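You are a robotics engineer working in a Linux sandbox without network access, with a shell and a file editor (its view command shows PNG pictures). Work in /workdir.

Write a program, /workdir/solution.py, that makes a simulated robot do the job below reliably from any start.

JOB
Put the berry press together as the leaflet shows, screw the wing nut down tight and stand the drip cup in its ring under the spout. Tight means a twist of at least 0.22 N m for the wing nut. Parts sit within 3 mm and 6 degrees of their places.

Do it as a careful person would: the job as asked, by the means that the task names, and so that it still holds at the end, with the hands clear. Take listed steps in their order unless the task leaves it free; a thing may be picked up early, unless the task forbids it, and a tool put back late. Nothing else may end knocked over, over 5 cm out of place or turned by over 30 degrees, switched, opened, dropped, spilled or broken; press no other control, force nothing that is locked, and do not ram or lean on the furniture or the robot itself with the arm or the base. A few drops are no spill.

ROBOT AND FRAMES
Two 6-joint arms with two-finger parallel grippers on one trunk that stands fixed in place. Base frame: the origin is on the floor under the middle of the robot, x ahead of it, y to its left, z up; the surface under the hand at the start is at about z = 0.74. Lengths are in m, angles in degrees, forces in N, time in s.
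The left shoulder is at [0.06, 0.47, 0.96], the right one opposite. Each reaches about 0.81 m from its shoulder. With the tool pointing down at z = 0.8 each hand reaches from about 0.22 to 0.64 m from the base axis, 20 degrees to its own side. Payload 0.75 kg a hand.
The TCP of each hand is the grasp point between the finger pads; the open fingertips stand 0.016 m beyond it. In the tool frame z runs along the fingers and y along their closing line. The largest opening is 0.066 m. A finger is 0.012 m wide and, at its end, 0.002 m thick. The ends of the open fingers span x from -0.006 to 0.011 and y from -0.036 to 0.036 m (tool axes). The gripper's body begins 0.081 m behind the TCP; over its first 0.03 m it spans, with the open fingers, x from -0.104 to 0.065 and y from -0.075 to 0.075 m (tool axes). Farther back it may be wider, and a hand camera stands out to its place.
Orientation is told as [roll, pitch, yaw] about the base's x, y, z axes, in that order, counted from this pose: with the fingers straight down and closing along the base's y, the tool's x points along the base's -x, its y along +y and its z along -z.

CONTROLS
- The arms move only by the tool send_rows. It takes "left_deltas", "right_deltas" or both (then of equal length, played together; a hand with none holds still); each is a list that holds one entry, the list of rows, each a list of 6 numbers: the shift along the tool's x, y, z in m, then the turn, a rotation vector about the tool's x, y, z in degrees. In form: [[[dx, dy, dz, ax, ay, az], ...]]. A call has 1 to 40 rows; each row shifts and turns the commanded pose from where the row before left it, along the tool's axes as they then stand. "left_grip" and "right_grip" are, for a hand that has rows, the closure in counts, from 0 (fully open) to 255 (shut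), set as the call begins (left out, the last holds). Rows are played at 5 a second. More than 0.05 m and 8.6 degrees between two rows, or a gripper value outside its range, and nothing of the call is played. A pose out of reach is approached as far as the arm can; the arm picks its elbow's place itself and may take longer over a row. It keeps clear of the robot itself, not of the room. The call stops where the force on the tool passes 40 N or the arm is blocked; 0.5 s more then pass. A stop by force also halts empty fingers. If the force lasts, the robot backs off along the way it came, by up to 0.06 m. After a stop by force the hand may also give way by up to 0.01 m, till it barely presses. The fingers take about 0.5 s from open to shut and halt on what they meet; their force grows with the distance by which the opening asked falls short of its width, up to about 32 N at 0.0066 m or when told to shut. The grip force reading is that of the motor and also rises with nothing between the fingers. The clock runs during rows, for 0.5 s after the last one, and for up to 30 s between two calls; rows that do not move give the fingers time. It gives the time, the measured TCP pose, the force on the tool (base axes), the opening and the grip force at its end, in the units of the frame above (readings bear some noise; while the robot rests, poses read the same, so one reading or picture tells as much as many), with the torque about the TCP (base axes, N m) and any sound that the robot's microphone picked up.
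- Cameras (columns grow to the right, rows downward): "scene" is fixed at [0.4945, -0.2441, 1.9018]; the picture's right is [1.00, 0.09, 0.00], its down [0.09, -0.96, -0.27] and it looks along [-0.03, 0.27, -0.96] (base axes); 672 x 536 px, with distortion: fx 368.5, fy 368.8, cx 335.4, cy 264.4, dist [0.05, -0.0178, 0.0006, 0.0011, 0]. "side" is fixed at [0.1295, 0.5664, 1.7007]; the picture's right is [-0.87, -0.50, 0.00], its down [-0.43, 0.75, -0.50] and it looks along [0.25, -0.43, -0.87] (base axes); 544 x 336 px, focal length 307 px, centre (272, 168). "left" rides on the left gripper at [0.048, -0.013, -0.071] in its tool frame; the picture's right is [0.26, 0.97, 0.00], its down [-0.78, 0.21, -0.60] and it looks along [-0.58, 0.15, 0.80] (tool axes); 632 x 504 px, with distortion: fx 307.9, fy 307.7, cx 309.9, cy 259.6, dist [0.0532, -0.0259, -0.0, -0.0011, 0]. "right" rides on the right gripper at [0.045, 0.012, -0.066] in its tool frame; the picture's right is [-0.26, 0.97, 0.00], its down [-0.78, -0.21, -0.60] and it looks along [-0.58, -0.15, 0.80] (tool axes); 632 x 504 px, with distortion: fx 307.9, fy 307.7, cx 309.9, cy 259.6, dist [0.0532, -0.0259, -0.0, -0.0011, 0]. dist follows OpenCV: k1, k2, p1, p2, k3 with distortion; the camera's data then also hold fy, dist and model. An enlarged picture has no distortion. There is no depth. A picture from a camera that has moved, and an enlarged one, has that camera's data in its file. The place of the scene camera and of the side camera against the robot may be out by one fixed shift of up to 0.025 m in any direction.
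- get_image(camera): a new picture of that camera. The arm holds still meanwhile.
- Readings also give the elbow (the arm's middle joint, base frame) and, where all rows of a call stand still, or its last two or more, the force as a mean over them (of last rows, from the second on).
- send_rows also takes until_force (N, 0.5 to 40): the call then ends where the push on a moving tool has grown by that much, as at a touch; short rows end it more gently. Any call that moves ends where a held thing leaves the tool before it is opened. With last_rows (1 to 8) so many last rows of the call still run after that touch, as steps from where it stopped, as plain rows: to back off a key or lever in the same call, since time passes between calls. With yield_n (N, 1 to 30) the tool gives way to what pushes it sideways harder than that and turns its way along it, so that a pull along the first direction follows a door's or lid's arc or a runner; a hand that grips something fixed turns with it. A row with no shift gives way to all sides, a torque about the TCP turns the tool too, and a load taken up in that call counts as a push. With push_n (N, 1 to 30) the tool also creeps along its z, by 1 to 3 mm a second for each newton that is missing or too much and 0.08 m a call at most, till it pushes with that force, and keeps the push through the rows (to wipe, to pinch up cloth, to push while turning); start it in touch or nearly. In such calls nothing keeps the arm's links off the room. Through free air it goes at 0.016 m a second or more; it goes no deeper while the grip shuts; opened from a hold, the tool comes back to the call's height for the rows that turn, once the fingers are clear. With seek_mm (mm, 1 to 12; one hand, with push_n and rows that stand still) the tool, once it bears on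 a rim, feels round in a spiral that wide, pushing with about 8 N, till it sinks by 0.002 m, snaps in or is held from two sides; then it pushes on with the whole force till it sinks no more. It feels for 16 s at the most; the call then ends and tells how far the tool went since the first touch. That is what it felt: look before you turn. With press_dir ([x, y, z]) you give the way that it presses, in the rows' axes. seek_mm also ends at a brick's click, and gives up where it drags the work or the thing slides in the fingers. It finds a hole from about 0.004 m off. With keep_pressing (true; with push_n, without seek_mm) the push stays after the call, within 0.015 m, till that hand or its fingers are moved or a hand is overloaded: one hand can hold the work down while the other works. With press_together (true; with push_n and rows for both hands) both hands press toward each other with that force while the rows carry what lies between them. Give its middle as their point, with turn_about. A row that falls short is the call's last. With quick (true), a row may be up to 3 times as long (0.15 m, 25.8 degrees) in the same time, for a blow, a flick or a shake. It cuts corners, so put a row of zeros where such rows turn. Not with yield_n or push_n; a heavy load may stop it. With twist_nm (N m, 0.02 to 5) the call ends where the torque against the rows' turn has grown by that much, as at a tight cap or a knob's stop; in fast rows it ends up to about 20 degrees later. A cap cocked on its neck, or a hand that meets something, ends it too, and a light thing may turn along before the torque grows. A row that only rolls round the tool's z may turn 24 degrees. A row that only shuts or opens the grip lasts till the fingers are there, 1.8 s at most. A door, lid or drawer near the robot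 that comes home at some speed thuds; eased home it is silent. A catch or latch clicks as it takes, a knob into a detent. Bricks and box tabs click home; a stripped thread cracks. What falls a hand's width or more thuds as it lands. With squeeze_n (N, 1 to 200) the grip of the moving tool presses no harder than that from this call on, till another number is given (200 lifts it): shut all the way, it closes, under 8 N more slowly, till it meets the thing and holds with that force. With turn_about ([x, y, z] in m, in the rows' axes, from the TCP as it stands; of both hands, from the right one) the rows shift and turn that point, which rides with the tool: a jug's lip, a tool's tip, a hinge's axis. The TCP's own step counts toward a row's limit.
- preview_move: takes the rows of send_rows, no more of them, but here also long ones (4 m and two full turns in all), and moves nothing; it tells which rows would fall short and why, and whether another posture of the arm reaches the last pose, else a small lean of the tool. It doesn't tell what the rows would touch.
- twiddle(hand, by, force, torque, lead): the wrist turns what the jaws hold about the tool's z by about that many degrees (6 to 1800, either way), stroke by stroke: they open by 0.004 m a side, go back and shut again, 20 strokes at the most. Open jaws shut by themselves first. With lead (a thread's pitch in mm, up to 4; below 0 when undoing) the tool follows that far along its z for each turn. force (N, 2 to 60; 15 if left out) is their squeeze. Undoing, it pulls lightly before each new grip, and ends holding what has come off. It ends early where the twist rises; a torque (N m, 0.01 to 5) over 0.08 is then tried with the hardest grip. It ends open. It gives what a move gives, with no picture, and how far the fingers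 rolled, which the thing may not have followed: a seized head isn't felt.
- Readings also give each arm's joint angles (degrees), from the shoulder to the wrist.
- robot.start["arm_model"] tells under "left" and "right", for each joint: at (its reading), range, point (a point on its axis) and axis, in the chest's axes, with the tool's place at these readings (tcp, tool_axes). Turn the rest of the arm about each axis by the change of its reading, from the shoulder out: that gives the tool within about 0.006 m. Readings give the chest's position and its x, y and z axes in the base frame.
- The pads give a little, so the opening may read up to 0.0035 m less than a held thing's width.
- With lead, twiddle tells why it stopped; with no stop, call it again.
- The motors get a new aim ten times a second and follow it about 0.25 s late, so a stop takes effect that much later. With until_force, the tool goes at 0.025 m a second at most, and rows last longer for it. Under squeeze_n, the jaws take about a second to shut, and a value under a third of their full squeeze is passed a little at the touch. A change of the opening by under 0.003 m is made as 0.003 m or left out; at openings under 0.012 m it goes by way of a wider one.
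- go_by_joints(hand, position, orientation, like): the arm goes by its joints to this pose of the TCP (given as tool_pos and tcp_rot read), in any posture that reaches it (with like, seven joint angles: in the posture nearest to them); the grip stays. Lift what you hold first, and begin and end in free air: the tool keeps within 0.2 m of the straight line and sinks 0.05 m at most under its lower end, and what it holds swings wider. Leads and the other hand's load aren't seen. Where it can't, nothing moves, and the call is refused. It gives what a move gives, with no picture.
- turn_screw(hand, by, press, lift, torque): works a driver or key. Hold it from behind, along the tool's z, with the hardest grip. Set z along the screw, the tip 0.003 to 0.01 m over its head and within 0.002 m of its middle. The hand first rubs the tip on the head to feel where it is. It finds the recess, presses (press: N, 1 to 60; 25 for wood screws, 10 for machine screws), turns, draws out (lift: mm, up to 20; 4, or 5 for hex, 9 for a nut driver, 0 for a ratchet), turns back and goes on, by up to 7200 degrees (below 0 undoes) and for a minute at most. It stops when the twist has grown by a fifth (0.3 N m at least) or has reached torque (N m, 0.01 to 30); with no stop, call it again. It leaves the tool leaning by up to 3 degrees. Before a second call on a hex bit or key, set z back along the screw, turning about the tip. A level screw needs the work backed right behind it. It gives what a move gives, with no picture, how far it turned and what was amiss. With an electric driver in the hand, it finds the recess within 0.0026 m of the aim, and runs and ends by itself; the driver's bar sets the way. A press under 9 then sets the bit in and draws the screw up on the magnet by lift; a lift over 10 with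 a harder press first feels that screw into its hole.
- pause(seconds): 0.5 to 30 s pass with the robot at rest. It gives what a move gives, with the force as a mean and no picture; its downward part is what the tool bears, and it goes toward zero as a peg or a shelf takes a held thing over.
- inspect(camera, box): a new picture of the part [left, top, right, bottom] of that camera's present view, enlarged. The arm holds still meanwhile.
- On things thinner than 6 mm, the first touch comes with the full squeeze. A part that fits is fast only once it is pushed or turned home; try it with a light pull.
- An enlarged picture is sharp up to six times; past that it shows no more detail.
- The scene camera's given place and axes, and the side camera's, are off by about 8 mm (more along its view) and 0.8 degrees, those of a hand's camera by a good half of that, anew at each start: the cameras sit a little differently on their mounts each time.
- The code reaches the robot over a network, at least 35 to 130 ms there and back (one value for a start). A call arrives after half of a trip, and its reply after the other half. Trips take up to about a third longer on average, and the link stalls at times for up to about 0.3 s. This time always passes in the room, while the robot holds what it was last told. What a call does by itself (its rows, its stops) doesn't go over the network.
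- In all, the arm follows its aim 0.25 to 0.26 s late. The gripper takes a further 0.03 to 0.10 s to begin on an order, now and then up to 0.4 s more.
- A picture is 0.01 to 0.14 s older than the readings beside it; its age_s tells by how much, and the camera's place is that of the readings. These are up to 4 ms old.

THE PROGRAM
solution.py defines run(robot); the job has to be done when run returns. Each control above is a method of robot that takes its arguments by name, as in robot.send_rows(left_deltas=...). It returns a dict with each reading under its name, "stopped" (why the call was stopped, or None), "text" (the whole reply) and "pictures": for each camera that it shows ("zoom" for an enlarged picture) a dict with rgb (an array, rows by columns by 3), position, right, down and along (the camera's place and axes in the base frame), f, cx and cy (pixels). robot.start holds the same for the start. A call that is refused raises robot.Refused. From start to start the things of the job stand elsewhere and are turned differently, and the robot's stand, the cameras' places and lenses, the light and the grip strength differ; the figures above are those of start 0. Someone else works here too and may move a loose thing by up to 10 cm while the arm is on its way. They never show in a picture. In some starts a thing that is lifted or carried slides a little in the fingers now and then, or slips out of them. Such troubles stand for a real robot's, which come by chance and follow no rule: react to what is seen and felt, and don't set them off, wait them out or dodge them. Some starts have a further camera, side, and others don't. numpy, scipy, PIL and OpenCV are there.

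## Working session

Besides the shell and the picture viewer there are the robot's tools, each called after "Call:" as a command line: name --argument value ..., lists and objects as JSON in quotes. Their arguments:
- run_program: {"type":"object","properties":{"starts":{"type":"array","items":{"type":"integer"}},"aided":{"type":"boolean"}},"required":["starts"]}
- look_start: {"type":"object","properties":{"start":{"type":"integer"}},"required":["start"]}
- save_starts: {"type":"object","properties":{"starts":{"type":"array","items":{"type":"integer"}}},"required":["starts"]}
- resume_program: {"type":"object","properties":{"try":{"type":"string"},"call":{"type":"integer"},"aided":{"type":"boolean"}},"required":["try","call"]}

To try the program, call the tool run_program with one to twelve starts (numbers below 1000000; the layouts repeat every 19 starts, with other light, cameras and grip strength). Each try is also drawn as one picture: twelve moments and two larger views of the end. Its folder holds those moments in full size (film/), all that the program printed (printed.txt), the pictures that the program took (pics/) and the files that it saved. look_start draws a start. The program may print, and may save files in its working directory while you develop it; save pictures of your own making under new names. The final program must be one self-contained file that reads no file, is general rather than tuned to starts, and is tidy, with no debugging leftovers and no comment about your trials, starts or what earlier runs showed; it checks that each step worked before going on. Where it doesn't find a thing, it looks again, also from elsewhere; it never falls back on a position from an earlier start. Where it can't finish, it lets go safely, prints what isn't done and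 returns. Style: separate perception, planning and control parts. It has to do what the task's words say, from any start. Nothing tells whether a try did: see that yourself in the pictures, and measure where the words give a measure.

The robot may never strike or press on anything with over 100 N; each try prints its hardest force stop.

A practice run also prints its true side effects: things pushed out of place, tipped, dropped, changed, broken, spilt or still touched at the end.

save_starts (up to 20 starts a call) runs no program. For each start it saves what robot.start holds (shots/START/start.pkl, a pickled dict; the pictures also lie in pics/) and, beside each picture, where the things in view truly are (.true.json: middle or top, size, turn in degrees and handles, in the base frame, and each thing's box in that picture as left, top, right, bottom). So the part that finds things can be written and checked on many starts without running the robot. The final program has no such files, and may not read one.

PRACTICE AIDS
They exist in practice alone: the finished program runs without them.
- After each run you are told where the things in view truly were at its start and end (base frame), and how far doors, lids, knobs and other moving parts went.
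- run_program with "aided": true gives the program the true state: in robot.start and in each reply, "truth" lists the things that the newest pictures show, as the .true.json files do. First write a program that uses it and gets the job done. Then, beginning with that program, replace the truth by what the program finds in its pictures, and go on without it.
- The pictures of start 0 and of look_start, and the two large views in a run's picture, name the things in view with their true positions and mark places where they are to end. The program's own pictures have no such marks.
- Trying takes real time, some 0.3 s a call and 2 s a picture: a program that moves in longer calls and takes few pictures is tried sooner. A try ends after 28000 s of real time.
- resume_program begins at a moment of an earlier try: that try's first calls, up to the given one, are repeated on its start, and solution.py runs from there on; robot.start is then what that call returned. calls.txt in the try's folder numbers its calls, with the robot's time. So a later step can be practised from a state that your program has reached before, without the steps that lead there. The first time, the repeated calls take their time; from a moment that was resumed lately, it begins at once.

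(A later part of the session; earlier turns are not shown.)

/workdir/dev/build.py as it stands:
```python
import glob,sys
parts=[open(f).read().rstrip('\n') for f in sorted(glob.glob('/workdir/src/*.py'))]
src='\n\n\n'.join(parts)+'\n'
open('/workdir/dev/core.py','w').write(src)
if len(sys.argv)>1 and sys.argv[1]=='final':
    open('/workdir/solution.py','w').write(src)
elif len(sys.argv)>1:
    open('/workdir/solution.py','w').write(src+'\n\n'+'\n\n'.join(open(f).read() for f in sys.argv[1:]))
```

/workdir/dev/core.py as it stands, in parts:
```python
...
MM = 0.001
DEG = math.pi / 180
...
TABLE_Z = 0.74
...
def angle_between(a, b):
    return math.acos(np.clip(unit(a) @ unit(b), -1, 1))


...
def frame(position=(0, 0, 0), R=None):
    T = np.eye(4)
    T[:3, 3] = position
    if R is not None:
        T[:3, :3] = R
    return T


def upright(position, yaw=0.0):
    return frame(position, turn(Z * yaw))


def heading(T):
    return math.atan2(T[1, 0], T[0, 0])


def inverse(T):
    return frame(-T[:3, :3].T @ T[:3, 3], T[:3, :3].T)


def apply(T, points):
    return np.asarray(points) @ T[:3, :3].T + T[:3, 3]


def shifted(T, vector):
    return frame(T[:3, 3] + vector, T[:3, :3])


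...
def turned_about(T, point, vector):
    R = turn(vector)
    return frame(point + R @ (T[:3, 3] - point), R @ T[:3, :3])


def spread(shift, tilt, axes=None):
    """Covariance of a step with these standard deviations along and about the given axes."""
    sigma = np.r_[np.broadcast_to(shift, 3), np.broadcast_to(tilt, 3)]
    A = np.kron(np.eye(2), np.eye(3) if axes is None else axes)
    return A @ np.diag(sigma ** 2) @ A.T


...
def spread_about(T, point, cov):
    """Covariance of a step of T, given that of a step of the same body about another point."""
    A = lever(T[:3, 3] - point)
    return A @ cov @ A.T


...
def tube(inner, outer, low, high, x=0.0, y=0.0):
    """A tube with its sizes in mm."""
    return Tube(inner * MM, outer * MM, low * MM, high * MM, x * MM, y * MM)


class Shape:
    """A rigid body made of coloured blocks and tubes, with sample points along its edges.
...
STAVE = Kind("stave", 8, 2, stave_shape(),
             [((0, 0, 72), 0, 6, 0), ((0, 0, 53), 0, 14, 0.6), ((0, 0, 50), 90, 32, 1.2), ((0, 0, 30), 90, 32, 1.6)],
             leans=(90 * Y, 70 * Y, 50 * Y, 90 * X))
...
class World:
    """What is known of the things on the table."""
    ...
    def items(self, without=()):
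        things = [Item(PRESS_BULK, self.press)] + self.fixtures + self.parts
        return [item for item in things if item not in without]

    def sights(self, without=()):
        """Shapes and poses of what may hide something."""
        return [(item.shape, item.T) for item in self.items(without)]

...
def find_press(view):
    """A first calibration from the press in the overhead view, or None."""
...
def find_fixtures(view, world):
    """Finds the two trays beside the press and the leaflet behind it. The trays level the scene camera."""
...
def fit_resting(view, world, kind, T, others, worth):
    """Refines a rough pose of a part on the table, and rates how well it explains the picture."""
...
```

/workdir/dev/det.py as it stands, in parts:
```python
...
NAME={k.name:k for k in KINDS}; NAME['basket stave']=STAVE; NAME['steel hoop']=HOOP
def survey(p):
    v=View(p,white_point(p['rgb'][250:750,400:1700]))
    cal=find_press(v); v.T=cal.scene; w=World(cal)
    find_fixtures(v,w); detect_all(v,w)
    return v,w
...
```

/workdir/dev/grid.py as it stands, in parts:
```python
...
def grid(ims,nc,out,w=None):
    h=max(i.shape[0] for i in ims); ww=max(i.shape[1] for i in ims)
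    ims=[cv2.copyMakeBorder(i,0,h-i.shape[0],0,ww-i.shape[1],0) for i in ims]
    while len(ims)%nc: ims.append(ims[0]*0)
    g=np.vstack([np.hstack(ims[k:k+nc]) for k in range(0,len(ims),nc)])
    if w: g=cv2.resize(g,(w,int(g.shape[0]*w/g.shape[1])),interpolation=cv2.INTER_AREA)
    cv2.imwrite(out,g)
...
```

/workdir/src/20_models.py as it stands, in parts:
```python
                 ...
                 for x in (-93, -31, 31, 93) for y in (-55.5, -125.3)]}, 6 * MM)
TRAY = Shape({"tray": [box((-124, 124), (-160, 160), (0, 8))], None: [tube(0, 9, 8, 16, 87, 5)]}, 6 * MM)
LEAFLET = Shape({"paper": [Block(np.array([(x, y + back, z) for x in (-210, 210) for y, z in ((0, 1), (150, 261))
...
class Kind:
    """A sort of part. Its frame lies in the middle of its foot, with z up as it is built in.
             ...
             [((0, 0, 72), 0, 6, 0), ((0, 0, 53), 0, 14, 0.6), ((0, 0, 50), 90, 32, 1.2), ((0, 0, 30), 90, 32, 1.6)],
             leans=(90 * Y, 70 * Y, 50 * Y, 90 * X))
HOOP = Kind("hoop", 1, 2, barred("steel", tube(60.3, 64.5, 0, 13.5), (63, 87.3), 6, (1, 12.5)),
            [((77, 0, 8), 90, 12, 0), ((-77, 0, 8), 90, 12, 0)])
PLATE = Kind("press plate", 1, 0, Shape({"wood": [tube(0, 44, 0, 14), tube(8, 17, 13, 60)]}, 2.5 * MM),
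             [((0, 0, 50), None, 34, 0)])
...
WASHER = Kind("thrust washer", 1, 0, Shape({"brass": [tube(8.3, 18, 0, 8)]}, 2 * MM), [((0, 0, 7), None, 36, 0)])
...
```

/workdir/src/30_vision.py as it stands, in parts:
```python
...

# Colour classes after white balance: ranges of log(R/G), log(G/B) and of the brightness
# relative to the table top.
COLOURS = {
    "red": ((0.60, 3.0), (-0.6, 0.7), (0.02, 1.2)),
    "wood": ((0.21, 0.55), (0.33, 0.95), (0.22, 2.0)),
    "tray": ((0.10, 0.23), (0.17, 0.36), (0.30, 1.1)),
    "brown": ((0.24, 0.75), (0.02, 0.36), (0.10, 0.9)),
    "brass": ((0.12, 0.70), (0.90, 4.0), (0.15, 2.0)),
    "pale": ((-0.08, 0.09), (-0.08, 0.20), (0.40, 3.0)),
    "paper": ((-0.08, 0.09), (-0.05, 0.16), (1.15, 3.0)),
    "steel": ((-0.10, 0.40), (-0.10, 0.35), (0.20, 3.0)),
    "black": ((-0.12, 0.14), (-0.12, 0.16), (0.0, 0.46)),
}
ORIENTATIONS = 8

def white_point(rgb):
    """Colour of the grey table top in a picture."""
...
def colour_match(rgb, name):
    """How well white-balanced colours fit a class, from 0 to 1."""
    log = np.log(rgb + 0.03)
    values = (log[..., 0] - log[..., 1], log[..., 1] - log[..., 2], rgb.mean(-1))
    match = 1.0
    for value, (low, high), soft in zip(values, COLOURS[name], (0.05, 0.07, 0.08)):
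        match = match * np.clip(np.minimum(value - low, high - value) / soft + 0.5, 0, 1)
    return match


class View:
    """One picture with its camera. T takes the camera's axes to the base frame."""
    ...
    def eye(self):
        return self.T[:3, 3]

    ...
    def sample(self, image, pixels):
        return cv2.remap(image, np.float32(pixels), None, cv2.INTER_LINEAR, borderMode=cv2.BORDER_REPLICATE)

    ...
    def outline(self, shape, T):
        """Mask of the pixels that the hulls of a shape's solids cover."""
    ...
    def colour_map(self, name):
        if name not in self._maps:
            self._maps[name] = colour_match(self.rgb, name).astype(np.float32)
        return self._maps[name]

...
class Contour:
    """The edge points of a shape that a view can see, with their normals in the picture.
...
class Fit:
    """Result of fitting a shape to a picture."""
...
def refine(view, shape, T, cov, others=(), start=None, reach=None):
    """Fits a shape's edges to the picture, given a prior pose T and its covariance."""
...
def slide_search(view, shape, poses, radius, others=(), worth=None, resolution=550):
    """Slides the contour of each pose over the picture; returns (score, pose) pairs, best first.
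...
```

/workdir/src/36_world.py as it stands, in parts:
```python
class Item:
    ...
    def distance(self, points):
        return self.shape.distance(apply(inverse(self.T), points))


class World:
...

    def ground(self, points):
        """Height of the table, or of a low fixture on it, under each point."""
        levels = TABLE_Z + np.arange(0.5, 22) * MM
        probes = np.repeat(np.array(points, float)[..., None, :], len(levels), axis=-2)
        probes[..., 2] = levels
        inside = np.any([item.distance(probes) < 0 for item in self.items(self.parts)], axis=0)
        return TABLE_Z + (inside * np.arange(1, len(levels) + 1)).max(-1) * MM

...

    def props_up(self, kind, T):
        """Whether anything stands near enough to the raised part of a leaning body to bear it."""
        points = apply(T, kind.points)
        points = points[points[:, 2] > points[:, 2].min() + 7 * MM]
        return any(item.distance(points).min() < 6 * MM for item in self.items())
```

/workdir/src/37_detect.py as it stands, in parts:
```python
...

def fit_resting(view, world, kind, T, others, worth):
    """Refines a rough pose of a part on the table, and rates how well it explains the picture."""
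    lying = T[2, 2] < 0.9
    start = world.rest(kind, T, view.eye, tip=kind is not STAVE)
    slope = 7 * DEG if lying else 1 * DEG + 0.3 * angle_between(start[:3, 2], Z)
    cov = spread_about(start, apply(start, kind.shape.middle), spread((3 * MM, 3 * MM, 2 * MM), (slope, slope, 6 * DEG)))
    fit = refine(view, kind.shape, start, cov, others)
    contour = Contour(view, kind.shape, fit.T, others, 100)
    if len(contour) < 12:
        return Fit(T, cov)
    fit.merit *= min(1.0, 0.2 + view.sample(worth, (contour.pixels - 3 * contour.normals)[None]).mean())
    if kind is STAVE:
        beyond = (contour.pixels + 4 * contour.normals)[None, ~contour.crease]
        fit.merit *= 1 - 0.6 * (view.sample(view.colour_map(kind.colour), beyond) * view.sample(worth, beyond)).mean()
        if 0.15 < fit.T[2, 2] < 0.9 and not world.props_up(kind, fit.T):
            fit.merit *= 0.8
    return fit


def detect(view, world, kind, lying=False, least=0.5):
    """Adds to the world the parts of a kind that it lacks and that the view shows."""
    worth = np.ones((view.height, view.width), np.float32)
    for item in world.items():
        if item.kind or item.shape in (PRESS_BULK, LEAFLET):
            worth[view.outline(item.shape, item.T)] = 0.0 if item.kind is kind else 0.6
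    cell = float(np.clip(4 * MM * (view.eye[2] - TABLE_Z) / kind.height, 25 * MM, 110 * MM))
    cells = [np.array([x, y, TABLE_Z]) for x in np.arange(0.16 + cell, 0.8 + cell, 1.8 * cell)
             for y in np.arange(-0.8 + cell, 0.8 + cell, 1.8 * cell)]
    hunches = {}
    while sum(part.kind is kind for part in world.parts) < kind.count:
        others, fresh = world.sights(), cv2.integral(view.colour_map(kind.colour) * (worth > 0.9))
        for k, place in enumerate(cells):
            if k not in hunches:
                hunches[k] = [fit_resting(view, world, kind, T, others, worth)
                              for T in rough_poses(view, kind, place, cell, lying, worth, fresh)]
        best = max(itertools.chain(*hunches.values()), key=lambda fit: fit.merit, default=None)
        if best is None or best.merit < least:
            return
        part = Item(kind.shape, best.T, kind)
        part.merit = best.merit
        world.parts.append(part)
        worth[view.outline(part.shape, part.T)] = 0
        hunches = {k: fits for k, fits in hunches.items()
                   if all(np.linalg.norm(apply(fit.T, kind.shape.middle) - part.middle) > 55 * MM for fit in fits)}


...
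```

View /workdir/dev/a.png

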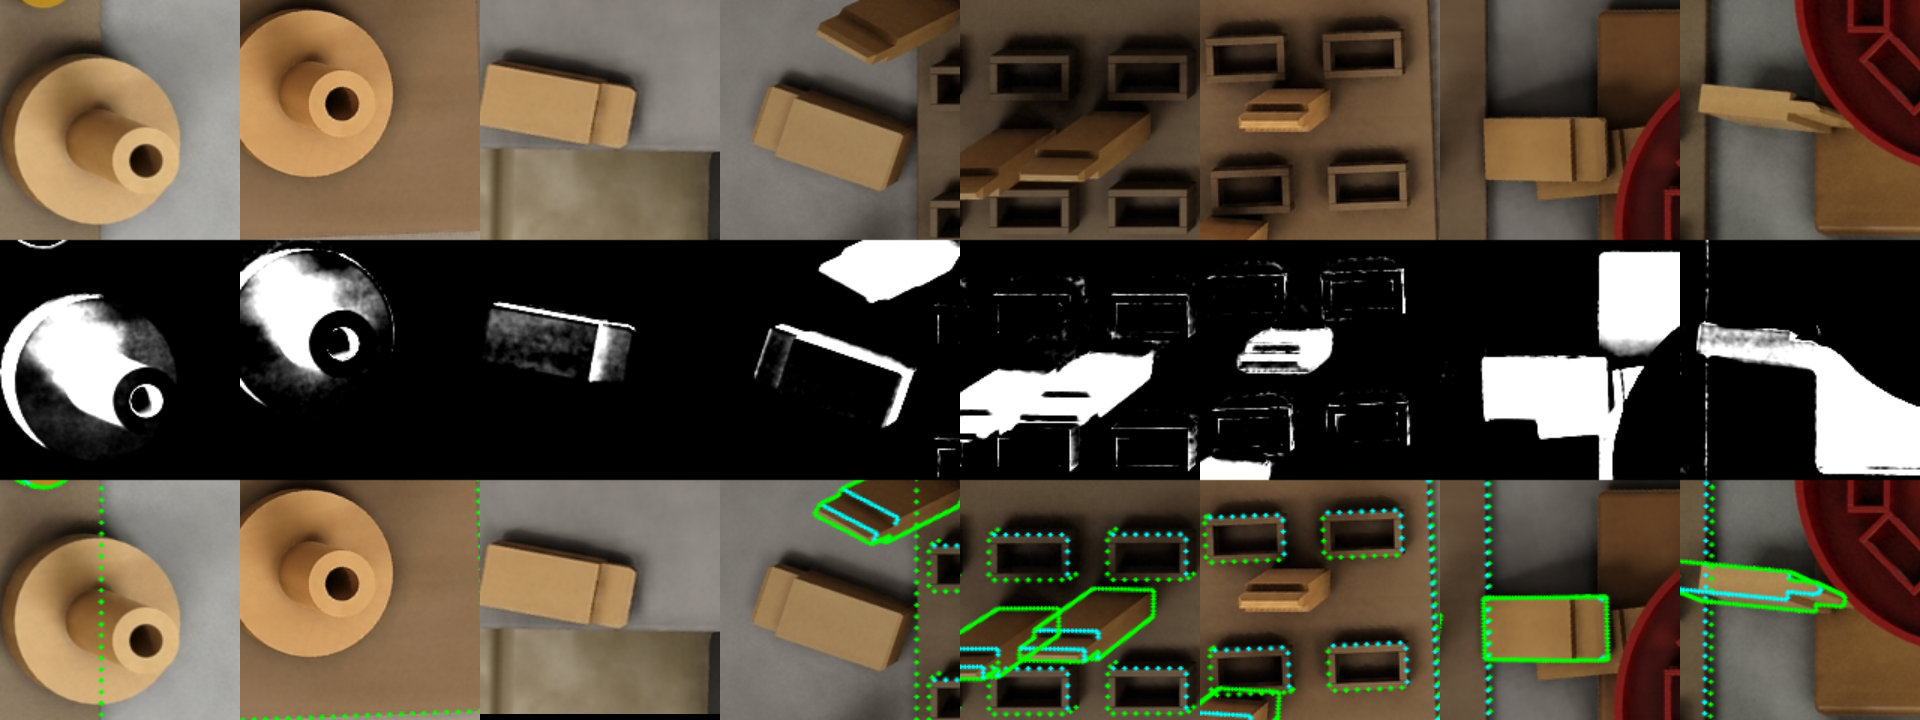

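```bash
cd /workdir && export OMP_NUM_THREADS=1 && cat > dev/t.py <<'EOF'
import sys,time; sys.path.insert(0,'dev')
from det import *
import collections
S=collections.defaultdict(list)
for s in range(19):
    p,truth,wide=pickle.load(open(f'dev/mos{s}.pkl','rb')); v=View(p,white_point(p['rgb'][250:750,400:1700]))
    cal=find_press(v); w=World(cal); find_fixtures(v,w); parts=[]
    for t in truth:
        k=NAME[t['name']]
        if t['tilt']>3: continue
        parts.append((k,upright(np.array(t['centre'])-Z*t['size'][2]/2,t['yaw']*DEG)))
    d=np.median([slide_search(v,k.shape,[T],.035)[0][1][:3,3]-T[:3,3] for k,T in parts if k is not STAVE],0)
    allm=np.zeros(v.usable.shape,bool)
    for k,T in parts:
        T=slide_search(v,k.shape,[shifted(T,d)],.012)[0][1]; f=refine(v,k.shape,T,spread(2*MM,1*DEG)); allm|=v.outline(k.shape,f.T)
        if f.quality<.5: continue
        c=Contour(v,k.shape,f.T); px=(c.pixels-2*c.normals)[None]
        S[k.name].append(np.c_[v.sample(v.rgb,px)[0],v.sample(v.raw,px)[0].mean(1)])
    for i in w.fixtures[:2]:
        m=cv2.erode(np.uint8(v.outline(i.shape,i.T)&~allm),np.ones((9,9)))>0; S['tray'].append(np.c_[v.rgb[m],v.raw[m].mean(1)][::200])
pickle.dump(S,open('dev/cols.pkl','wb'))
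EOF
python3 dev/t.py; cat > dev/t2.py <<'EOF'
import pickle,numpy as np
S=pickle.load(open('dev/cols.pkl','rb')); np.set_printoptions(precision=2,suppress=True,linewidth=200)
for k,v in S.items():
    v=np.vstack(v); r=-np.diff(np.log(v[:,:3]+.03),axis=1); l=v[:,:3].mean(1); print(k,np.percentile(l,[2,50,98]))
    for a,b in ((0,.3),(.3,.5),(.5,.7),(.7,.9),(.9,1.1),(1.1,1.3),(1.3,1.5),(1.5,3)):
        m=(l>a)&(l<=b)
        if m.mean()>.02: print('   ',a,m.sum(),np.percentile(r[m,0],[3,50,97]),np.percentile(r[m,1],[3,50,97]))
EOF
python3 dev/t2.py
```

```text
sieve disc [0.99 1.31 1.9 ]
    0.9 322 [-0.01  0.01  0.01] [-0.01  0.    0.01]
    1.1 1355 [-0.01 -0.    0.01] [-0.02 -0.01  0.01]
    1.3 1756 [-0.02 -0.01  0.  ] [-0.02 -0.01 -0.  ]
    1.5 382 [-0.02 -0.01  0.  ] [-0.04 -0.02 -0.01]
stave [0.27 0.79 1.28]
    0 513 [0.25 0.4  0.49] [0.29 0.57 0.79]
    0.3 1681 [0.25 0.33 0.41] [0.29 0.47 0.63]
    0.5 5114 [0.23 0.31 0.37] [0.29 0.46 0.59]
    0.7 6037 [0.21 0.27 0.32] [0.31 0.46 0.55]
    0.9 4491 [0.19 0.24 0.28] [0.29 0.42 0.5 ]
    1.1 2370 [0.16 0.21 0.25] [0.26 0.37 0.46]
press plate [0.37 1.15 1.33]
    0.3 176 [0.29 0.35 0.4 ] [0.41 0.51 0.62]
    0.5 272 [0.24 0.31 0.38] [0.38 0.48 0.58]
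    0.7 368 [0.22 0.26 0.31] [0.36 0.45 0.54]
    0.9 792 [0.18 0.23 0.28] [0.29 0.38 0.51]
    1.1 2314 [0.16 0.2  0.24] [0.28 0.35 0.43]
    1.3 197 [0.16 0.18 0.21] [0.28 0.33 0.4 ]
spacer block [0.14 0.4  0.61]
    0 980 [0.19 0.4  0.5 ] [0.1  0.29 0.51]
    0.3 3699 [0.25 0.38 0.45] [0.15 0.27 0.35]
    0.5 383 [0.24 0.31 0.37] [0.14 0.2  0.28]
thrust washer [0.17 0.55 0.99]
    0 161 [0.39 0.5  0.7 ] [0.65 1.24 1.5 ]
    0.3 530 [0.31 0.36 0.5 ] [0.96 1.2  1.47]
    0.5 1106 [0.27 0.31 0.36] [1.01 1.24 1.46]
    0.7 418 [0.24 0.27 0.29] [1.09 1.26 1.4 ]
    0.9 113 [0.21 0.23 0.26] [1.16 1.26 1.33]
drip cup [0.45 1.54 1.86]
    0.3 106 [0.01 0.17 0.22] [0.04 0.23 0.31]
    0.5 222 [0.01 0.13 0.2 ] [0.02 0.18 0.26]
    0.7 168 [-0.    0.01  0.15] [0.01 0.03 0.23]
    0.9 85 [-0.    0.01  0.09] [0.   0.02 0.14]
    1.3 552 [-0.    0.01  0.02] [0.01 0.03 0.05]
    1.5 1963 [-0.03  0.    0.02] [-0.02  0.02  0.04]
wing nut [0.11 0.32 0.61]
    0 1256 [-0.02  0.03  0.19] [-0.01  0.03  0.23]
    0.3 1592 [-0.01  0.01  0.13] [-0.    0.02  0.16]
    0.5 199 [-0.01  0.01  0.13] [-0.01  0.01  0.16]
tray [0.15 0.7  0.88]
    0 1084 [0.17 0.24 0.39] [0.18 0.29 0.49]
    0.3 1881 [0.16 0.21 0.25] [0.18 0.26 0.33]
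    0.5 6890 [0.16 0.19 0.22] [0.2  0.25 0.29]
    0.7 9842 [0.14 0.17 0.2 ] [0.2  0.24 0.28]
hoop [0.27 1.06 1.67]
    0 40 [0.21 0.25 0.29] [0.18 0.3  0.37]
    0.3 125 [0.12 0.19 0.25] [0.13 0.23 0.33]
    0.5 67 [0.08 0.18 0.19] [0.09 0.22 0.25]
    0.7 18 [0.04 0.05 0.09] [0.04 0.06 0.08]
    0.9 251 [0.   0.01 0.03] [-0.    0.01  0.03]
    1.1 93 [0.   0.01 0.02] [-0.    0.    0.02]
    1.3 123 [-0.01 -0.    0.01] [-0.01 -0.01  0.  ]
    1.5 83 [-0.03 -0.01 -0.  ] [-0.04 -0.02 -0.01]
```

```bash
cd /workdir && export OMP_NUM_THREADS=1 && python3 - <<'EOF'
p='src/30_vision.py'; s=open(p).read()
i=s.index("# Colour classes after"); j=s.index("ORIENTATIONS = 8")
s=s[:i]+'''# Colour classes after white balance: ranges of log(R/G), log(G/B) and of the brightness
# relative to the table top. The first two are corrected for the paling of bright colours.
COLOURS = {
    "red": ((0.50, 3.0), (-0.6, 0.7), (0.02, 1.4)),
    "wood": ((0.215, 0.50), (0.325, 0.85), (0.18, 2.2)),
    "tray": ((0.12, 0.26), (0.16, 0.35), (0.25, 1.2)),
    "brown": ((0.235, 0.65), (0.04, 0.37), (0.08, 1.0)),
    "brass": ((0.15, 0.70), (0.80, 4.0), (0.12, 2.0)),
    "pale": ((-0.10, 0.11), (-0.10, 0.20), (0.40, 3.0)),
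    "paper": ((-0.10, 0.11), (-0.06, 0.20), (1.15, 3.0)),
    "steel": ((-0.12, 0.30), (-0.12, 0.30), (0.20, 3.0)),
    "black": ((-0.11, 0.13), (-0.11, 0.15), (0.0, 0.52)),
}
'''+s[j:]
s=s.replace('''    log = np.log(rgb + 0.03)
    values = (log[..., 0] - log[..., 1], log[..., 1] - log[..., 2], rgb.mean(-1))''','''    log, level = np.log(rgb + 0.03), (rgb[..., 0] + rgb[..., 1] + rgb[..., 2]) / 3
    gain = 0.7 + 0.55 * level
    values = (gain * (log[..., 0] - log[..., 1]), gain * (log[..., 1] - log[..., 2]), level)''')
open(p,'w').write(s)
p='src/20_models.py'; s=open(p).read()
s=s.replace("None: [tube(0, 9, 8, 16, 87, 5)]","None: [tube(0, 13, 8, 16, 87, 5)]")
s=s.replace("leans=(90 * Y, 70 * Y, 50 * Y, 90 * X)","leans=(90 * Y, 70 * Y, 50 * Y, 90 * X, 68 * X)")
open(p,'w').write(s)
p='src/36_world.py'; s=open(p).read()
i=s.index("    def ground(self"); j=s.index("    def props_up")
s=s[:i]+'''    def ground(self, points, slabs_only=False):
        """Height of the table, or of a low fixture on it, under each point."""
        levels = TABLE_Z + np.arange(0.5, 22) * MM
        probes = np.repeat(np.array(points, float)[..., None, :], len(levels), axis=-2)
        probes[..., 2] = levels
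        inside = np.any([solid.distance(apply(inverse(item.T), probes)) < 0 for item in self.items(self.parts)
                         for solid in item.shape.solids[:1 if slabs_only else None]], axis=0)
        return TABLE_Z + (inside * np.arange(1, len(levels) + 1)).max(-1) * MM

    def rest(self, kind, T, eye):
        """The pose moved along the line of sight onto the ground, and tipped as the ground demands."""
        for _ in range(2):
            points, middle = apply(T, kind.points), apply(T, kind.shape.middle)
            if kind is STAVE or kind is WASHER:
                lowest = points[points[:, 2] < points[:, 2].min() + 3 * MM]
                gaps = lowest[:, 2] - np.median(self.ground(lowest, slabs_only=kind is STAVE))
            else:
                gaps, arms = points[:, 2] - self.ground(points), np.c_[np.ones(len(points)), (points - middle)[:, :2]]
                plane = linprog([1, 0, 0], -arms, gaps, bounds=[(None, None), (-0.4, 0.4), (-0.4, 0.4)]).x
                T, gaps = turned_about(T, middle, [plane[2], -plane[1], 0]), gaps + arms[:, 1:] @ plane[1:]
            T = shifted(T, (middle - eye) / (eye[2] - middle[2]) * gaps.min())
        return T

'''+s[j:]
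open(p,'w').write(s)
p='src/37_detect.py'; s=open(p).read()
s=s.replace("world.rest(kind, T, view.eye, tip=kind is not STAVE)","world.rest(kind, T, view.eye)")
s=s.replace('''    fit = refine(view, kind.shape, start, cov, others)
''','''    fit = refine(view, kind.shape, start, cov, others)
    if kind is HOOP and fit.merit > 0.4:
        turns = [fit.T @ upright((0, 0, 0), yaw * DEG) for yaw in range(0, 180, 3)]
        for _, T in slide_search(view, LUGS, turns, 0, resolution=1000)[:1]:
            fit = refine(view, kind.shape, start @ upright((0, 0, 0), heading(inverse(start) @ T)), cov, others)
''')
open(p,'w').write(s)
p='src/20_models.py'; s=open(p).read()
s=s.replace('''PLATE = Kind(''','''LUGS = Shape({"steel": HOOP.shape.solids[1:]}, 2.5 * MM, lambda p: np.abs(p[:, 0]) > 66)
PLATE = Kind(''')
open(p,'w').write(s)
EOF
python3 dev/build.py; (python3 dev/det.py "range(0,19,2)" > /tmp/a.txt 2>&1 & python3 dev/det.py "range(1,19,2)" > /tmp/b.txt 2>&1; wait); cat /tmp/a.txt /tmp/b.txt
```

```text
25s 0 3 16 basket stave@[0.304, 0.435] e[-1.  3. -6.] tilt 0/0 yaw -1 m0.79|basket stave@[0.264, 0.124] e[ 2. -4. 14.] tilt 83/90 yaw 0 m0.82|basket stave@[0.289, 0.254] e[-1.  2. -8.] tilt 0/0 yaw -0 m0.74|thrust washer@[0.482, -0.401] e[ 0. -0. -6.] tilt 0/0 yaw 0 m0.85
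27s 2 3 16 basket stave@[0.462, 0.608] e[ 1.  2. -3.] tilt 2/0 yaw 0 m0.86|thrust washer@[0.434, -0.301] e[ 2. -0. -8.] tilt 0/0 yaw 0 m0.69
33s 4 3 16 basket stave@[0.362, 0.37] e[-72.  11.   1.] tilt 0/0 yaw 53 m0.80|thrust washer@[0.448, -0.353] e[ 1. -4. -8.] tilt 0/0 yaw 0 m0.85|wing nut@[0.609, -0.356] e[ 1.  1. -2.] tilt 13/21 yaw 6 m0.75
17s 6 3 16 thrust washer@[0.518, -0.29] e[ 1. -1. -7.] tilt 0/0 yaw 0 m0.76
23s 8 3 16 basket stave@[0.507, 0.326] e[-64. -22.   0.] tilt 0/0 yaw 62 m0.80|thrust washer@[0.548, -0.4] e[ 2. -3. -8.] tilt 0/0 yaw 0 m0.80
28s 10 3 16 basket stave@[0.501, 0.243] e[ 3.  3. 15.] tilt 50/71 yaw 0 m0.89|thrust washer@[0.458, -0.31] e[-1. -1. -6.] tilt 1/0 yaw 0 m0.80
20s 12 3 16 basket stave@[0.575, 0.236] e[-3. -4. 13.] tilt 83/90 yaw 0 m0.83|thrust washer@[0.431, -0.31] e[ 1. -1. -8.] tilt 0/0 yaw 0 m0.56
21s 14 3 16 thrust washer@[0.458, -0.31] e[ 2. -1. -7.] tilt 0/0 yaw 0 m0.74
24s 16 3 16 basket stave@[0.559, 0.418] e[-2.  3.  0.] tilt 2/0 yaw 1 m0.55|thrust washer@[0.458, -0.21] e[-1. -2. -6.] tilt 1/0 yaw 0 m0.84
16s 18 3 16 thrust washer@[0.445, -0.395] e[-1. -1. -7.] tilt 1/0 yaw 0 m0.85
20s 1 3 16 thrust washer@[0.458, -0.4] e[ 2. -1. -8.] tilt 0/0 yaw 0 m0.66
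28s 3 3 16 basket stave@[0.414, 0.173] e[ 8. 26.  6.] tilt 54/57 yaw 0 m0.83|basket stave@[0.474, 0.309] e[-0. -0. -0.] tilt 1/0 yaw 1 m0.54|basket stave@[0.422, 0.2] e[ 1. -1.  6.] tilt 54/57 yaw 0 m0.83|thrust washer@[0.408, -0.36] e[-1. -2. -7.] tilt 0/0 yaw 0 m0.85
23s 5 3 16 thrust washer@[0.458, -0.21] e[ 1. -0. -8.] tilt 0/0 yaw 0 m0.67
20s 7 3 16 basket stave@[0.467, 0.424] e[ 1.  1. -4.] tilt 1/0 yaw 2 m0.83|basket stave@[0.323, 0.104] e[ 1.  3. -6.] tilt 75/78 yaw 0 m0.76|basket stave@[0.523, 0.07] e[-5. -6. 15.] tilt 85/90 yaw 0 m0.87|thrust washer@[0.452, -0.484] e[ 2. -1. -8.] tilt 0/0 yaw 0 m0.71
16s 9 3 16 thrust washer@[0.458, -0.51] e[-1. -0. -6.] tilt 1/0 yaw 0 m0.73
17s 11 3 16 thrust washer@[0.448, -0.583] e[ 2. -2. -8.] tilt 0/0 yaw 0 m0.88
18s 13 3 16 basket stave@[0.508, 0.539] e[-0.  1. -5.] tilt 1/0 yaw -3 m0.90|basket stave@[0.493, 0.241] e[ 2.  4. 13.] tilt 49/71 yaw 0 m0.73|thrust washer@[0.493, -0.298] e[ 0. -1. -7.] tilt 0/0 yaw 0 m0.72
17s 15 3 16 basket stave@[0.359, 0.1] e[-58.  48.  -1.] tilt 0/0 yaw 62 m0.95|basket stave@[0.29, 0.197] e[ -2.   1. -10.] tilt 1/0 yaw 1 m0.79|thrust washer@[0.458, -0.51] e[-1. -3. -7.] tilt 1/0 yaw 0 m0.87
23s 17 3 16 basket stave@[0.319, 0.398] e[ 2. -5. 13.] tilt 79/90 yaw 0 m0.81|thrust washer@[0.476, -0.534] e[-0. -2. -7.] tilt 0/0 yaw 0 m0.80
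```

```bash
cd /workdir && export OMP_NUM_THREADS=1 && cat > dev/t.py <<'EOF'
import sys,time; sys.path.insert(0,'dev')
from det import *
ims=[]
for s in (4,8,15):
    d=cv2.imread(f'dev/det{s}.png'); ims.append(d[100:760,150:1050] if s!=15 else d[100:760,350:1250])
grid(ims,2,'dev/a.png')
EOF
python3 dev/t.py
```

```text
(no output)
```

View /workdir/dev/a.png

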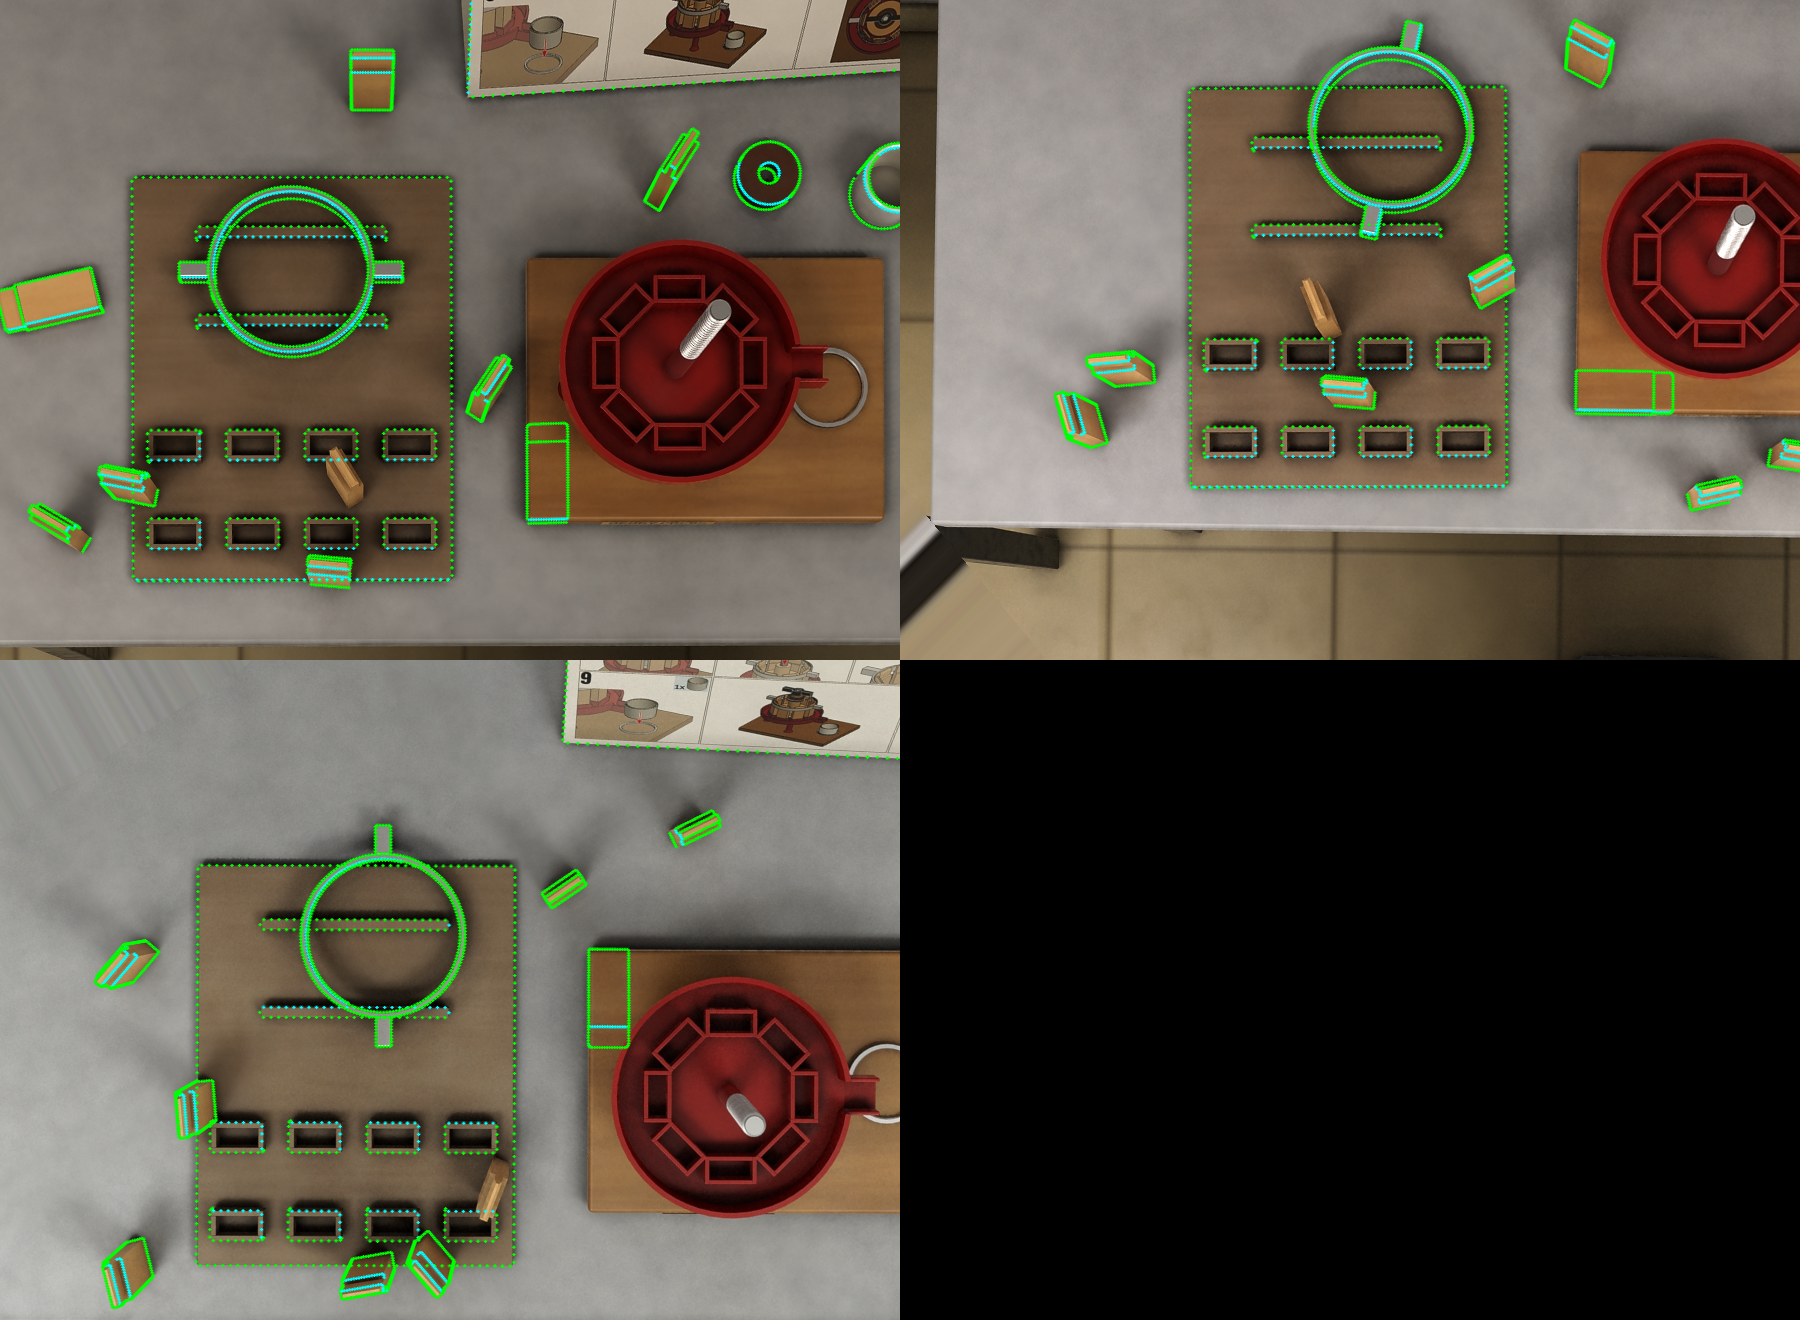

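```bash
cd /workdir && export OMP_NUM_THREADS=1 && cat > dev/t.py <<'EOF'
import sys,time; sys.path.insert(0,'dev')
from det import *
for s,xy in ((4,(.362,.37)),(8,(.507,.326)),(15,(.359,.1))):
    p,truth,wide=pickle.load(open(f'dev/mos{s}.pkl','rb')); v=View(p,white_point(p['rgb'][250:750,400:1700]))
    cal=find_press(v); w=World(cal); find_fixtures(v,w); t=[t for t in truth if t['centre'][:2]==list(xy)][0]
    worth=np.ones(v.usable.shape,'f4')
    for res in (550,750):
      r=slide_search(v,STAVE.shape,[frame([*xy,.744],R) for R in STAVE.postures[0]],.05,resolution=res)
      print(s,t['yaw'],res)
      for sc,T in r[:4]:
        f=fit_resting(v,w,STAVE,T,w.sights(),worth); print('  ',round(sc,2),np.round(T[:3,3],3),round(heading(T)/DEG),'->',np.round(f.T[:3,3],3),round(heading(f.T)/DEG),round(f.quality,2),round(f.seen,2),round(f.merit,2))
EOF
python3 dev/t.py
```

```text
4 -58.0 550
   0.73 [0.366 0.365 0.744] 120 -> [0.366 0.363 0.749] 122 0.7 1.0 0.51
   0.67 [0.366 0.365 0.744] 132 -> [0.366 0.363 0.749] 122 0.75 1.0 0.54
   0.6 [0.366 0.366 0.744] 108 -> [0.366 0.363 0.749] 121 0.7 1.0 0.51
   0.54 [0.364 0.365 0.744] 144 -> [0.365 0.365 0.748] 125 0.52 0.94 0.52
4 -58.0 750
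   0.72 [0.366 0.365 0.744] 120 -> [0.366 0.363 0.749] 122 0.69 1.0 0.5
   0.65 [0.366 0.365 0.744] 132 -> [0.368 0.359 0.748] 122 0.53 0.93 0.39
   0.55 [0.365 0.367 0.744] 108 -> [0.366 0.363 0.749] 121 0.68 1.0 0.5
   0.51 [0.367 0.363 0.744] 144 -> [0.367 0.362 0.748] 131 0.4 0.76 0.4
8 113.0 550
   0.68 [0.503 0.315 0.744] 108 -> [0.501 0.315 0.748] 104 0.63 0.84 0.62
   0.62 [0.501 0.315 0.744] 120 -> [0.501 0.315 0.748] 112 0.84 0.95 0.59
   0.46 [0.501 0.317 0.744] 96 -> [0.501 0.315 0.748] 104 0.61 0.84 0.61
   0.37 [0.499 0.319 0.744] 84 -> [0.501 0.315 0.748] 104 0.58 0.85 0.58
8 113.0 750
   0.69 [0.501 0.314 0.744] 108 -> [0.501 0.315 0.748] 112 0.84 0.95 0.59
   0.57 [0.501 0.315 0.744] 120 -> [0.501 0.315 0.748] 112 0.84 0.95 0.59
   0.43 [0.501 0.317 0.744] 96 -> [0.501 0.315 0.748] 104 0.64 0.83 0.64
   0.36 [0.5   0.319 0.744] 84 -> [0.501 0.315 0.748] 104 0.63 0.84 0.63
15 69.0 550
   0.67 [0.35  0.087 0.744] 72 -> [0.353 0.086 0.748] 69 0.76 1.0 0.6
   0.65 [0.352 0.087 0.744] 60 -> [0.353 0.087 0.748] 64 0.54 0.8 0.54
   0.49 [0.35  0.089 0.744] 84 -> [0.352 0.086 0.748] 69 0.75 1.0 0.59
   0.38 [0.352 0.091 0.744] 96 -> [0.353 0.092 0.748] 90 0.49 0.93 0.37
15 69.0 750
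   0.64 [0.351 0.088 0.744] 72 -> [0.353 0.086 0.749] 69 0.75 1.0 0.59
   0.61 [0.351 0.088 0.744] 60 -> [0.353 0.086 0.749] 69 0.76 1.0 0.6
   0.41 [0.351 0.089 0.744] 84 -> [0.352 0.086 0.748] 69 0.76 1.0 0.6
   0.34 [0.352 0.091 0.744] 96 -> [0.353 0.091 0.748] 89 0.48 1.0 0.37
```

```bash
cd /workdir && export OMP_NUM_THREADS=1 && python3 - <<'EOF'
p='src/37_detect.py'; s=open(p).read()
i=s.index("def fit_resting"); j=s.index("def detect(view")
s=s[:i]+'''def fit_resting(view, world, kind, T, others, worth):
    """Refines a rough pose of a part on the table, and rates how well it explains the picture."""
    lying = T[2, 2] < 0.9
    for again in range(2):
        start = world.rest(kind, T, view.eye)
        slope = 7 * DEG if lying else 1 * DEG + 0.3 * angle_between(start[:3, 2], Z)
        cov = spread_about(start, start[:3, 3] if lying else apply(start, kind.shape.middle),
                           spread((3 * MM, 3 * MM, 1.5 * MM), (slope, slope, 6 * DEG)))
        fit = refine(view, kind.shape, start, cov, others)
        T = fit.T
        if fit.merit < 0.35:
            break
        if kind is HOOP and not again:
            turns = [T @ upright((0, 0, 0), yaw * DEG) for yaw in range(0, 180, 3)]
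            T = slide_search(view, LUGS, turns, 0, resolution=1000)[0][1]
    contour = Contour(view, kind.shape, fit.T, others, 100)
    if len(contour) < 12:
        return Fit(T, cov)
    fit.merit *= min(1.0, 0.15 + view.sample(worth, (contour.pixels - 3 * contour.normals)[None]).mean())
    if kind is STAVE:
        beyond = (contour.pixels + 4 * contour.normals)[None]
        outside = view.sample(np.uint8(view.outline(kind.shape, fit.T)), beyond) == 0
        spill = view.sample(view.colour_map(kind.colour), beyond) * (view.sample(worth, beyond) > 0.9)
        fit.merit *= 1 - 0.6 * spill[outside].sum() / (outside.sum() + 1)
        if 0.12 < fit.T[2, 2] < 0.9 and not world.props_up(kind, fit.T):
            fit.merit *= 0.8
    return fit


'''+s[j:]
s=s.replace("0.0 if item.kind is kind else 0.6","0.0 if item.kind is kind else 0.45")
open(p,'w').write(s)
p='src/36_world.py'; s=open(p).read()
s=s.replace("gaps = lowest[:, 2] - np.median(self.ground(lowest, slabs_only=kind is STAVE))","gaps = lowest[:, 2] - np.percentile(self.ground(lowest, kind is STAVE), 65 if kind is STAVE else 95)")
open(p,'w').write(s)
EOF
python3 dev/build.py; (python3 dev/det.py "range(0,19,2)" > /tmp/a.txt 2>&1 & python3 dev/det.py "range(1,19,2)" > /tmp/b.txt 2>&1; wait); cat /tmp/a.txt /tmp/b.txt
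```

```text
23s 0 3 16 basket stave@[0.264, 0.124] e[ 1. -1.  5.] tilt 85/90 yaw 0 m0.83
22s 2 3 16 
27s 4 3 16 basket stave@[0.362, 0.37] e[-72.  11.   0.] tilt 0/0 yaw 53 m0.80
14s 6 3 16 
16s 8 3 16 
30s 10 3 16 basket stave@[0.501, 0.243] e[ 2.  4. 15.] tilt 50/71 yaw 0 m0.83
21s 12 3 16 basket stave@[0.575, 0.236] e[-1. -1.  6.] tilt 84/90 yaw 0 m0.84
20s 14 3 16 
22s 16 3 16 basket stave@[0.559, 0.418] e[-3.  3.  1.] tilt 4/0 yaw 1 m0.57
19s 18 3 16 
20s 1 3 16 
26s 3 3 16 basket stave@[0.414, 0.173] e[ 8. 26.  4.] tilt 55/57 yaw 0 m0.85|wing nut@[0.511, -0.153] e[-2. -4. -1.] tilt 21/0 yaw -1 m0.70
22s 5 3 16 
23s 7 3 16 basket stave@[0.611, 0.143] e[-1. -1.  4.] tilt 84/90 yaw 0 m0.83|basket stave@[0.323, 0.104] e[-3.  3. 15.] tilt 55/78 yaw 0 m0.81|basket stave@[0.523, 0.07] e[-1. -1.  4.] tilt 86/90 yaw 0 m0.83
17s 9 3 16 
14s 11 3 16 
17s 13 3 16 basket stave@[0.493, 0.241] e[ -1. -11.  36.] tilt 43/71 yaw 0 m0.70
15s 15 3 16 
24s 17 3 16 
```

```bash
cd /workdir && export OMP_NUM_THREADS=1 && cat src/37_detect.py | sed -n 38,125p && cat > dev/t.py <<'EOF'
import sys,time; sys.path.insert(0,'dev')
from det import *
for s,xy in ((4,(.362,.37)),):
    p,truth,wide=pickle.load(open(f'dev/mos{s}.pkl','rb')); v,w=survey(p)
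    for q in w.parts:
        if q.kind is STAVE: print(np.round(q.middle,3),round(q.T[2,2],2),round(q.merit,2))
    w.parts=[]; worth=np.ones(v.usable.shape,'f4')
    r=slide_search(v,STAVE.shape,[frame([*xy,.744],R) for R in STAVE.postures[0]],.05)
    for sc,T in r[:4]:
        f=fit_resting(v,w,STAVE,T,w.sights(),worth); print('  ',round(sc,2),np.round(T[:3,3],3),round(heading(T)/DEG),'->',np.round(f.T[:3,3],3),round(heading(f.T)/DEG),round(f.quality,2),round(f.seen,2),round(f.merit,2))
EOF
python3 dev/t.py
```

```text
def fit_resting(view, world, kind, T, others, worth):
    """Refines a rough pose of a part on the table, and rates how well it explains the picture."""
    lying = T[2, 2] < 0.9
    for again in range(2):
        start = world.rest(kind, T, view.eye)
        slope = 7 * DEG if lying else 1 * DEG + 0.3 * angle_between(start[:3, 2], Z)
        cov = spread_about(start, start[:3, 3] if lying else apply(start, kind.shape.middle),
                           spread((3 * MM, 3 * MM, 1.5 * MM), (slope, slope, 6 * DEG)))
        fit = refine(view, kind.shape, start, cov, others)
        T = fit.T
        if fit.merit < 0.35:
            break
        if kind is HOOP and not again:
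            turns = [T @ upright((0, 0, 0), yaw * DEG) for yaw in range(0, 180, 3)]
            T = slide_search(view, LUGS, turns, 0, resolution=1000)[0][1]
    contour = Contour(view, kind.shape, fit.T, others, 100)
    if len(contour) < 12:
        return Fit(T, cov)
    fit.merit *= min(1.0, 0.15 + view.sample(worth, (contour.pixels - 3 * contour.normals)[None]).mean())
    if kind is STAVE:
        beyond = (contour.pixels + 4 * contour.normals)[None]
        outside = view.sample(np.uint8(view.outline(kind.shape, fit.T)), beyond) == 0
        spill = view.sample(view.colour_map(kind.colour), beyond) * (view.sample(worth, beyond) > 0.9)
        fit.merit *= 1 - 0.6 * spill[outside].sum() / (outside.sum() + 1)
        if 0.12 < fit.T[2, 2] < 0.9 and not world.props_up(kind, fit.T):
            fit.merit *= 0.8
    return fit


def detect(view, world, kind, lying=False, least=0.5):
    """Adds to the world the parts of a kind that it lacks and that the view shows."""
    worth = np.ones((view.height, view.width), np.float32)
    for item in world.items():
        if item.kind or item.shape in (PRESS_BULK, LEAFLET):
            worth[view.outline(item.shape, item.T)] = 0.0 if item.kind is kind else 0.45
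    cell = float(np.clip(4 * MM * (view.eye[2] - TABLE_Z) / kind.height, 25 * MM, 110 * MM))
    cells = [np.array([x, y, TABLE_Z]) for x in np.arange(0.16 + cell, 0.8 + cell, 1.8 * cell)
             for y in np.arange(-0.8 + cell, 0.8 + cell, 1.8 * cell)]
    hunches = {}
    while sum(part.kind is kind for part in world.parts) < kind.count:
        others, fresh = world.sights(), cv2.integral(view.colour_map(kind.colour) * (worth > 0.9))
        for k, place in enumerate(cells):
            if k not in hunches:
                hunches[k] = [fit_resting(view, world, kind, T, others, worth)
                              for T in rough_poses(view, kind, place, cell, lying, worth, fresh)]
        best = max(itertools.chain(*hunches.values()), key=lambda fit: fit.merit, default=None)
        if best is None or best.merit < least:
            return
        part = Item(kind.shape, best.T, kind)
        part.merit = best.merit
        world.parts.append(part)
        worth[view.outline(part.shape, part.T)] = 0
        hunches = {k: fits for k, fits in hunches.items()
                   if all(np.linalg.norm(apply(fit.T, kind.shape.middle) - part.middle) > 55 * MM for fit in fits)}


def rough_poses(view, kind, place, cell, lying, worth, fresh):
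    """Likely poses of a kind near a place. fresh sums up the unexplained pixels of its colour."""
    middle = place + Z * kind.height / 2
    pixel, scale = view.project(middle), view.scale(middle)
    (u0, v0), (u1, v1) = (np.clip(pixel + side * cell * scale, 0, (view.width, view.height)).astype(int)
                          for side in (-1, 1))
    if view.depth(middle) < 0.05 or fresh[v1, u1] - fresh[v0, u1] - fresh[v1, u0] + fresh[v0, u0] < 1e-4 * scale ** 2:
        return []
    found = []
    for postures in kind.postures if lying else kind.postures[:1]:
        poses = [frame(place - R @ kind.shape.middle * [1, 1, 0] + Z * (4 * MM - (kind.shape.corners @ R[2]).min()), R)
                 for R in postures]
        found += slide_search(view, kind.shape, poses, cell, worth=worth)[:3 if kind is STAVE else 1]
    bar = max([0.25] + [0.75 * score for score, _ in found])
    return [T for score, T in found if score > bar]


def detect_all(view, world):
    """Looks for all missing parts: first those that are plain to see, then the doubtful ones."""
    for kind in (PLATE, SIEVE, CUP, SPACER, WASHER, NUT, HOOP, STAVE):
        detect(view, world, kind, least=0.66 if kind is STAVE else 0.5)
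    detect(view, world, STAVE, lying=True, least=0.42)
[0.675 0.345 0.78 ] 1.0 0.92
[0.327 0.585 0.779] 1.0 0.89
[0.607 0.111 0.78 ] 1.0 0.88
[0.359 0.53  0.787] 1.0 0.81
[0.293 0.376 0.787] 1.0 0.8
[0.437 0.252 0.78 ] 1.0 0.76
[0.511 0.6   0.749] 0.04 0.83
[0.377 0.204 0.749] -0.03 0.66
   0.73 [0.366 0.365 0.744] 120 -> [0.367 0.361 0.749] 122 0.75 1.0 0.61
   0.67 [0.366 0.365 0.744] 132 -> [0.368 0.361 0.749] 122 0.73 1.0 0.59
   0.6 [0.366 0.366 0.744] 108 -> [0.367 0.361 0.749] 122 0.75 1.0 0.61
   0.54 [0.364 0.365 0.744] 144 -> [0.37  0.36  0.748] 122 0.68 0.86 0.6
```

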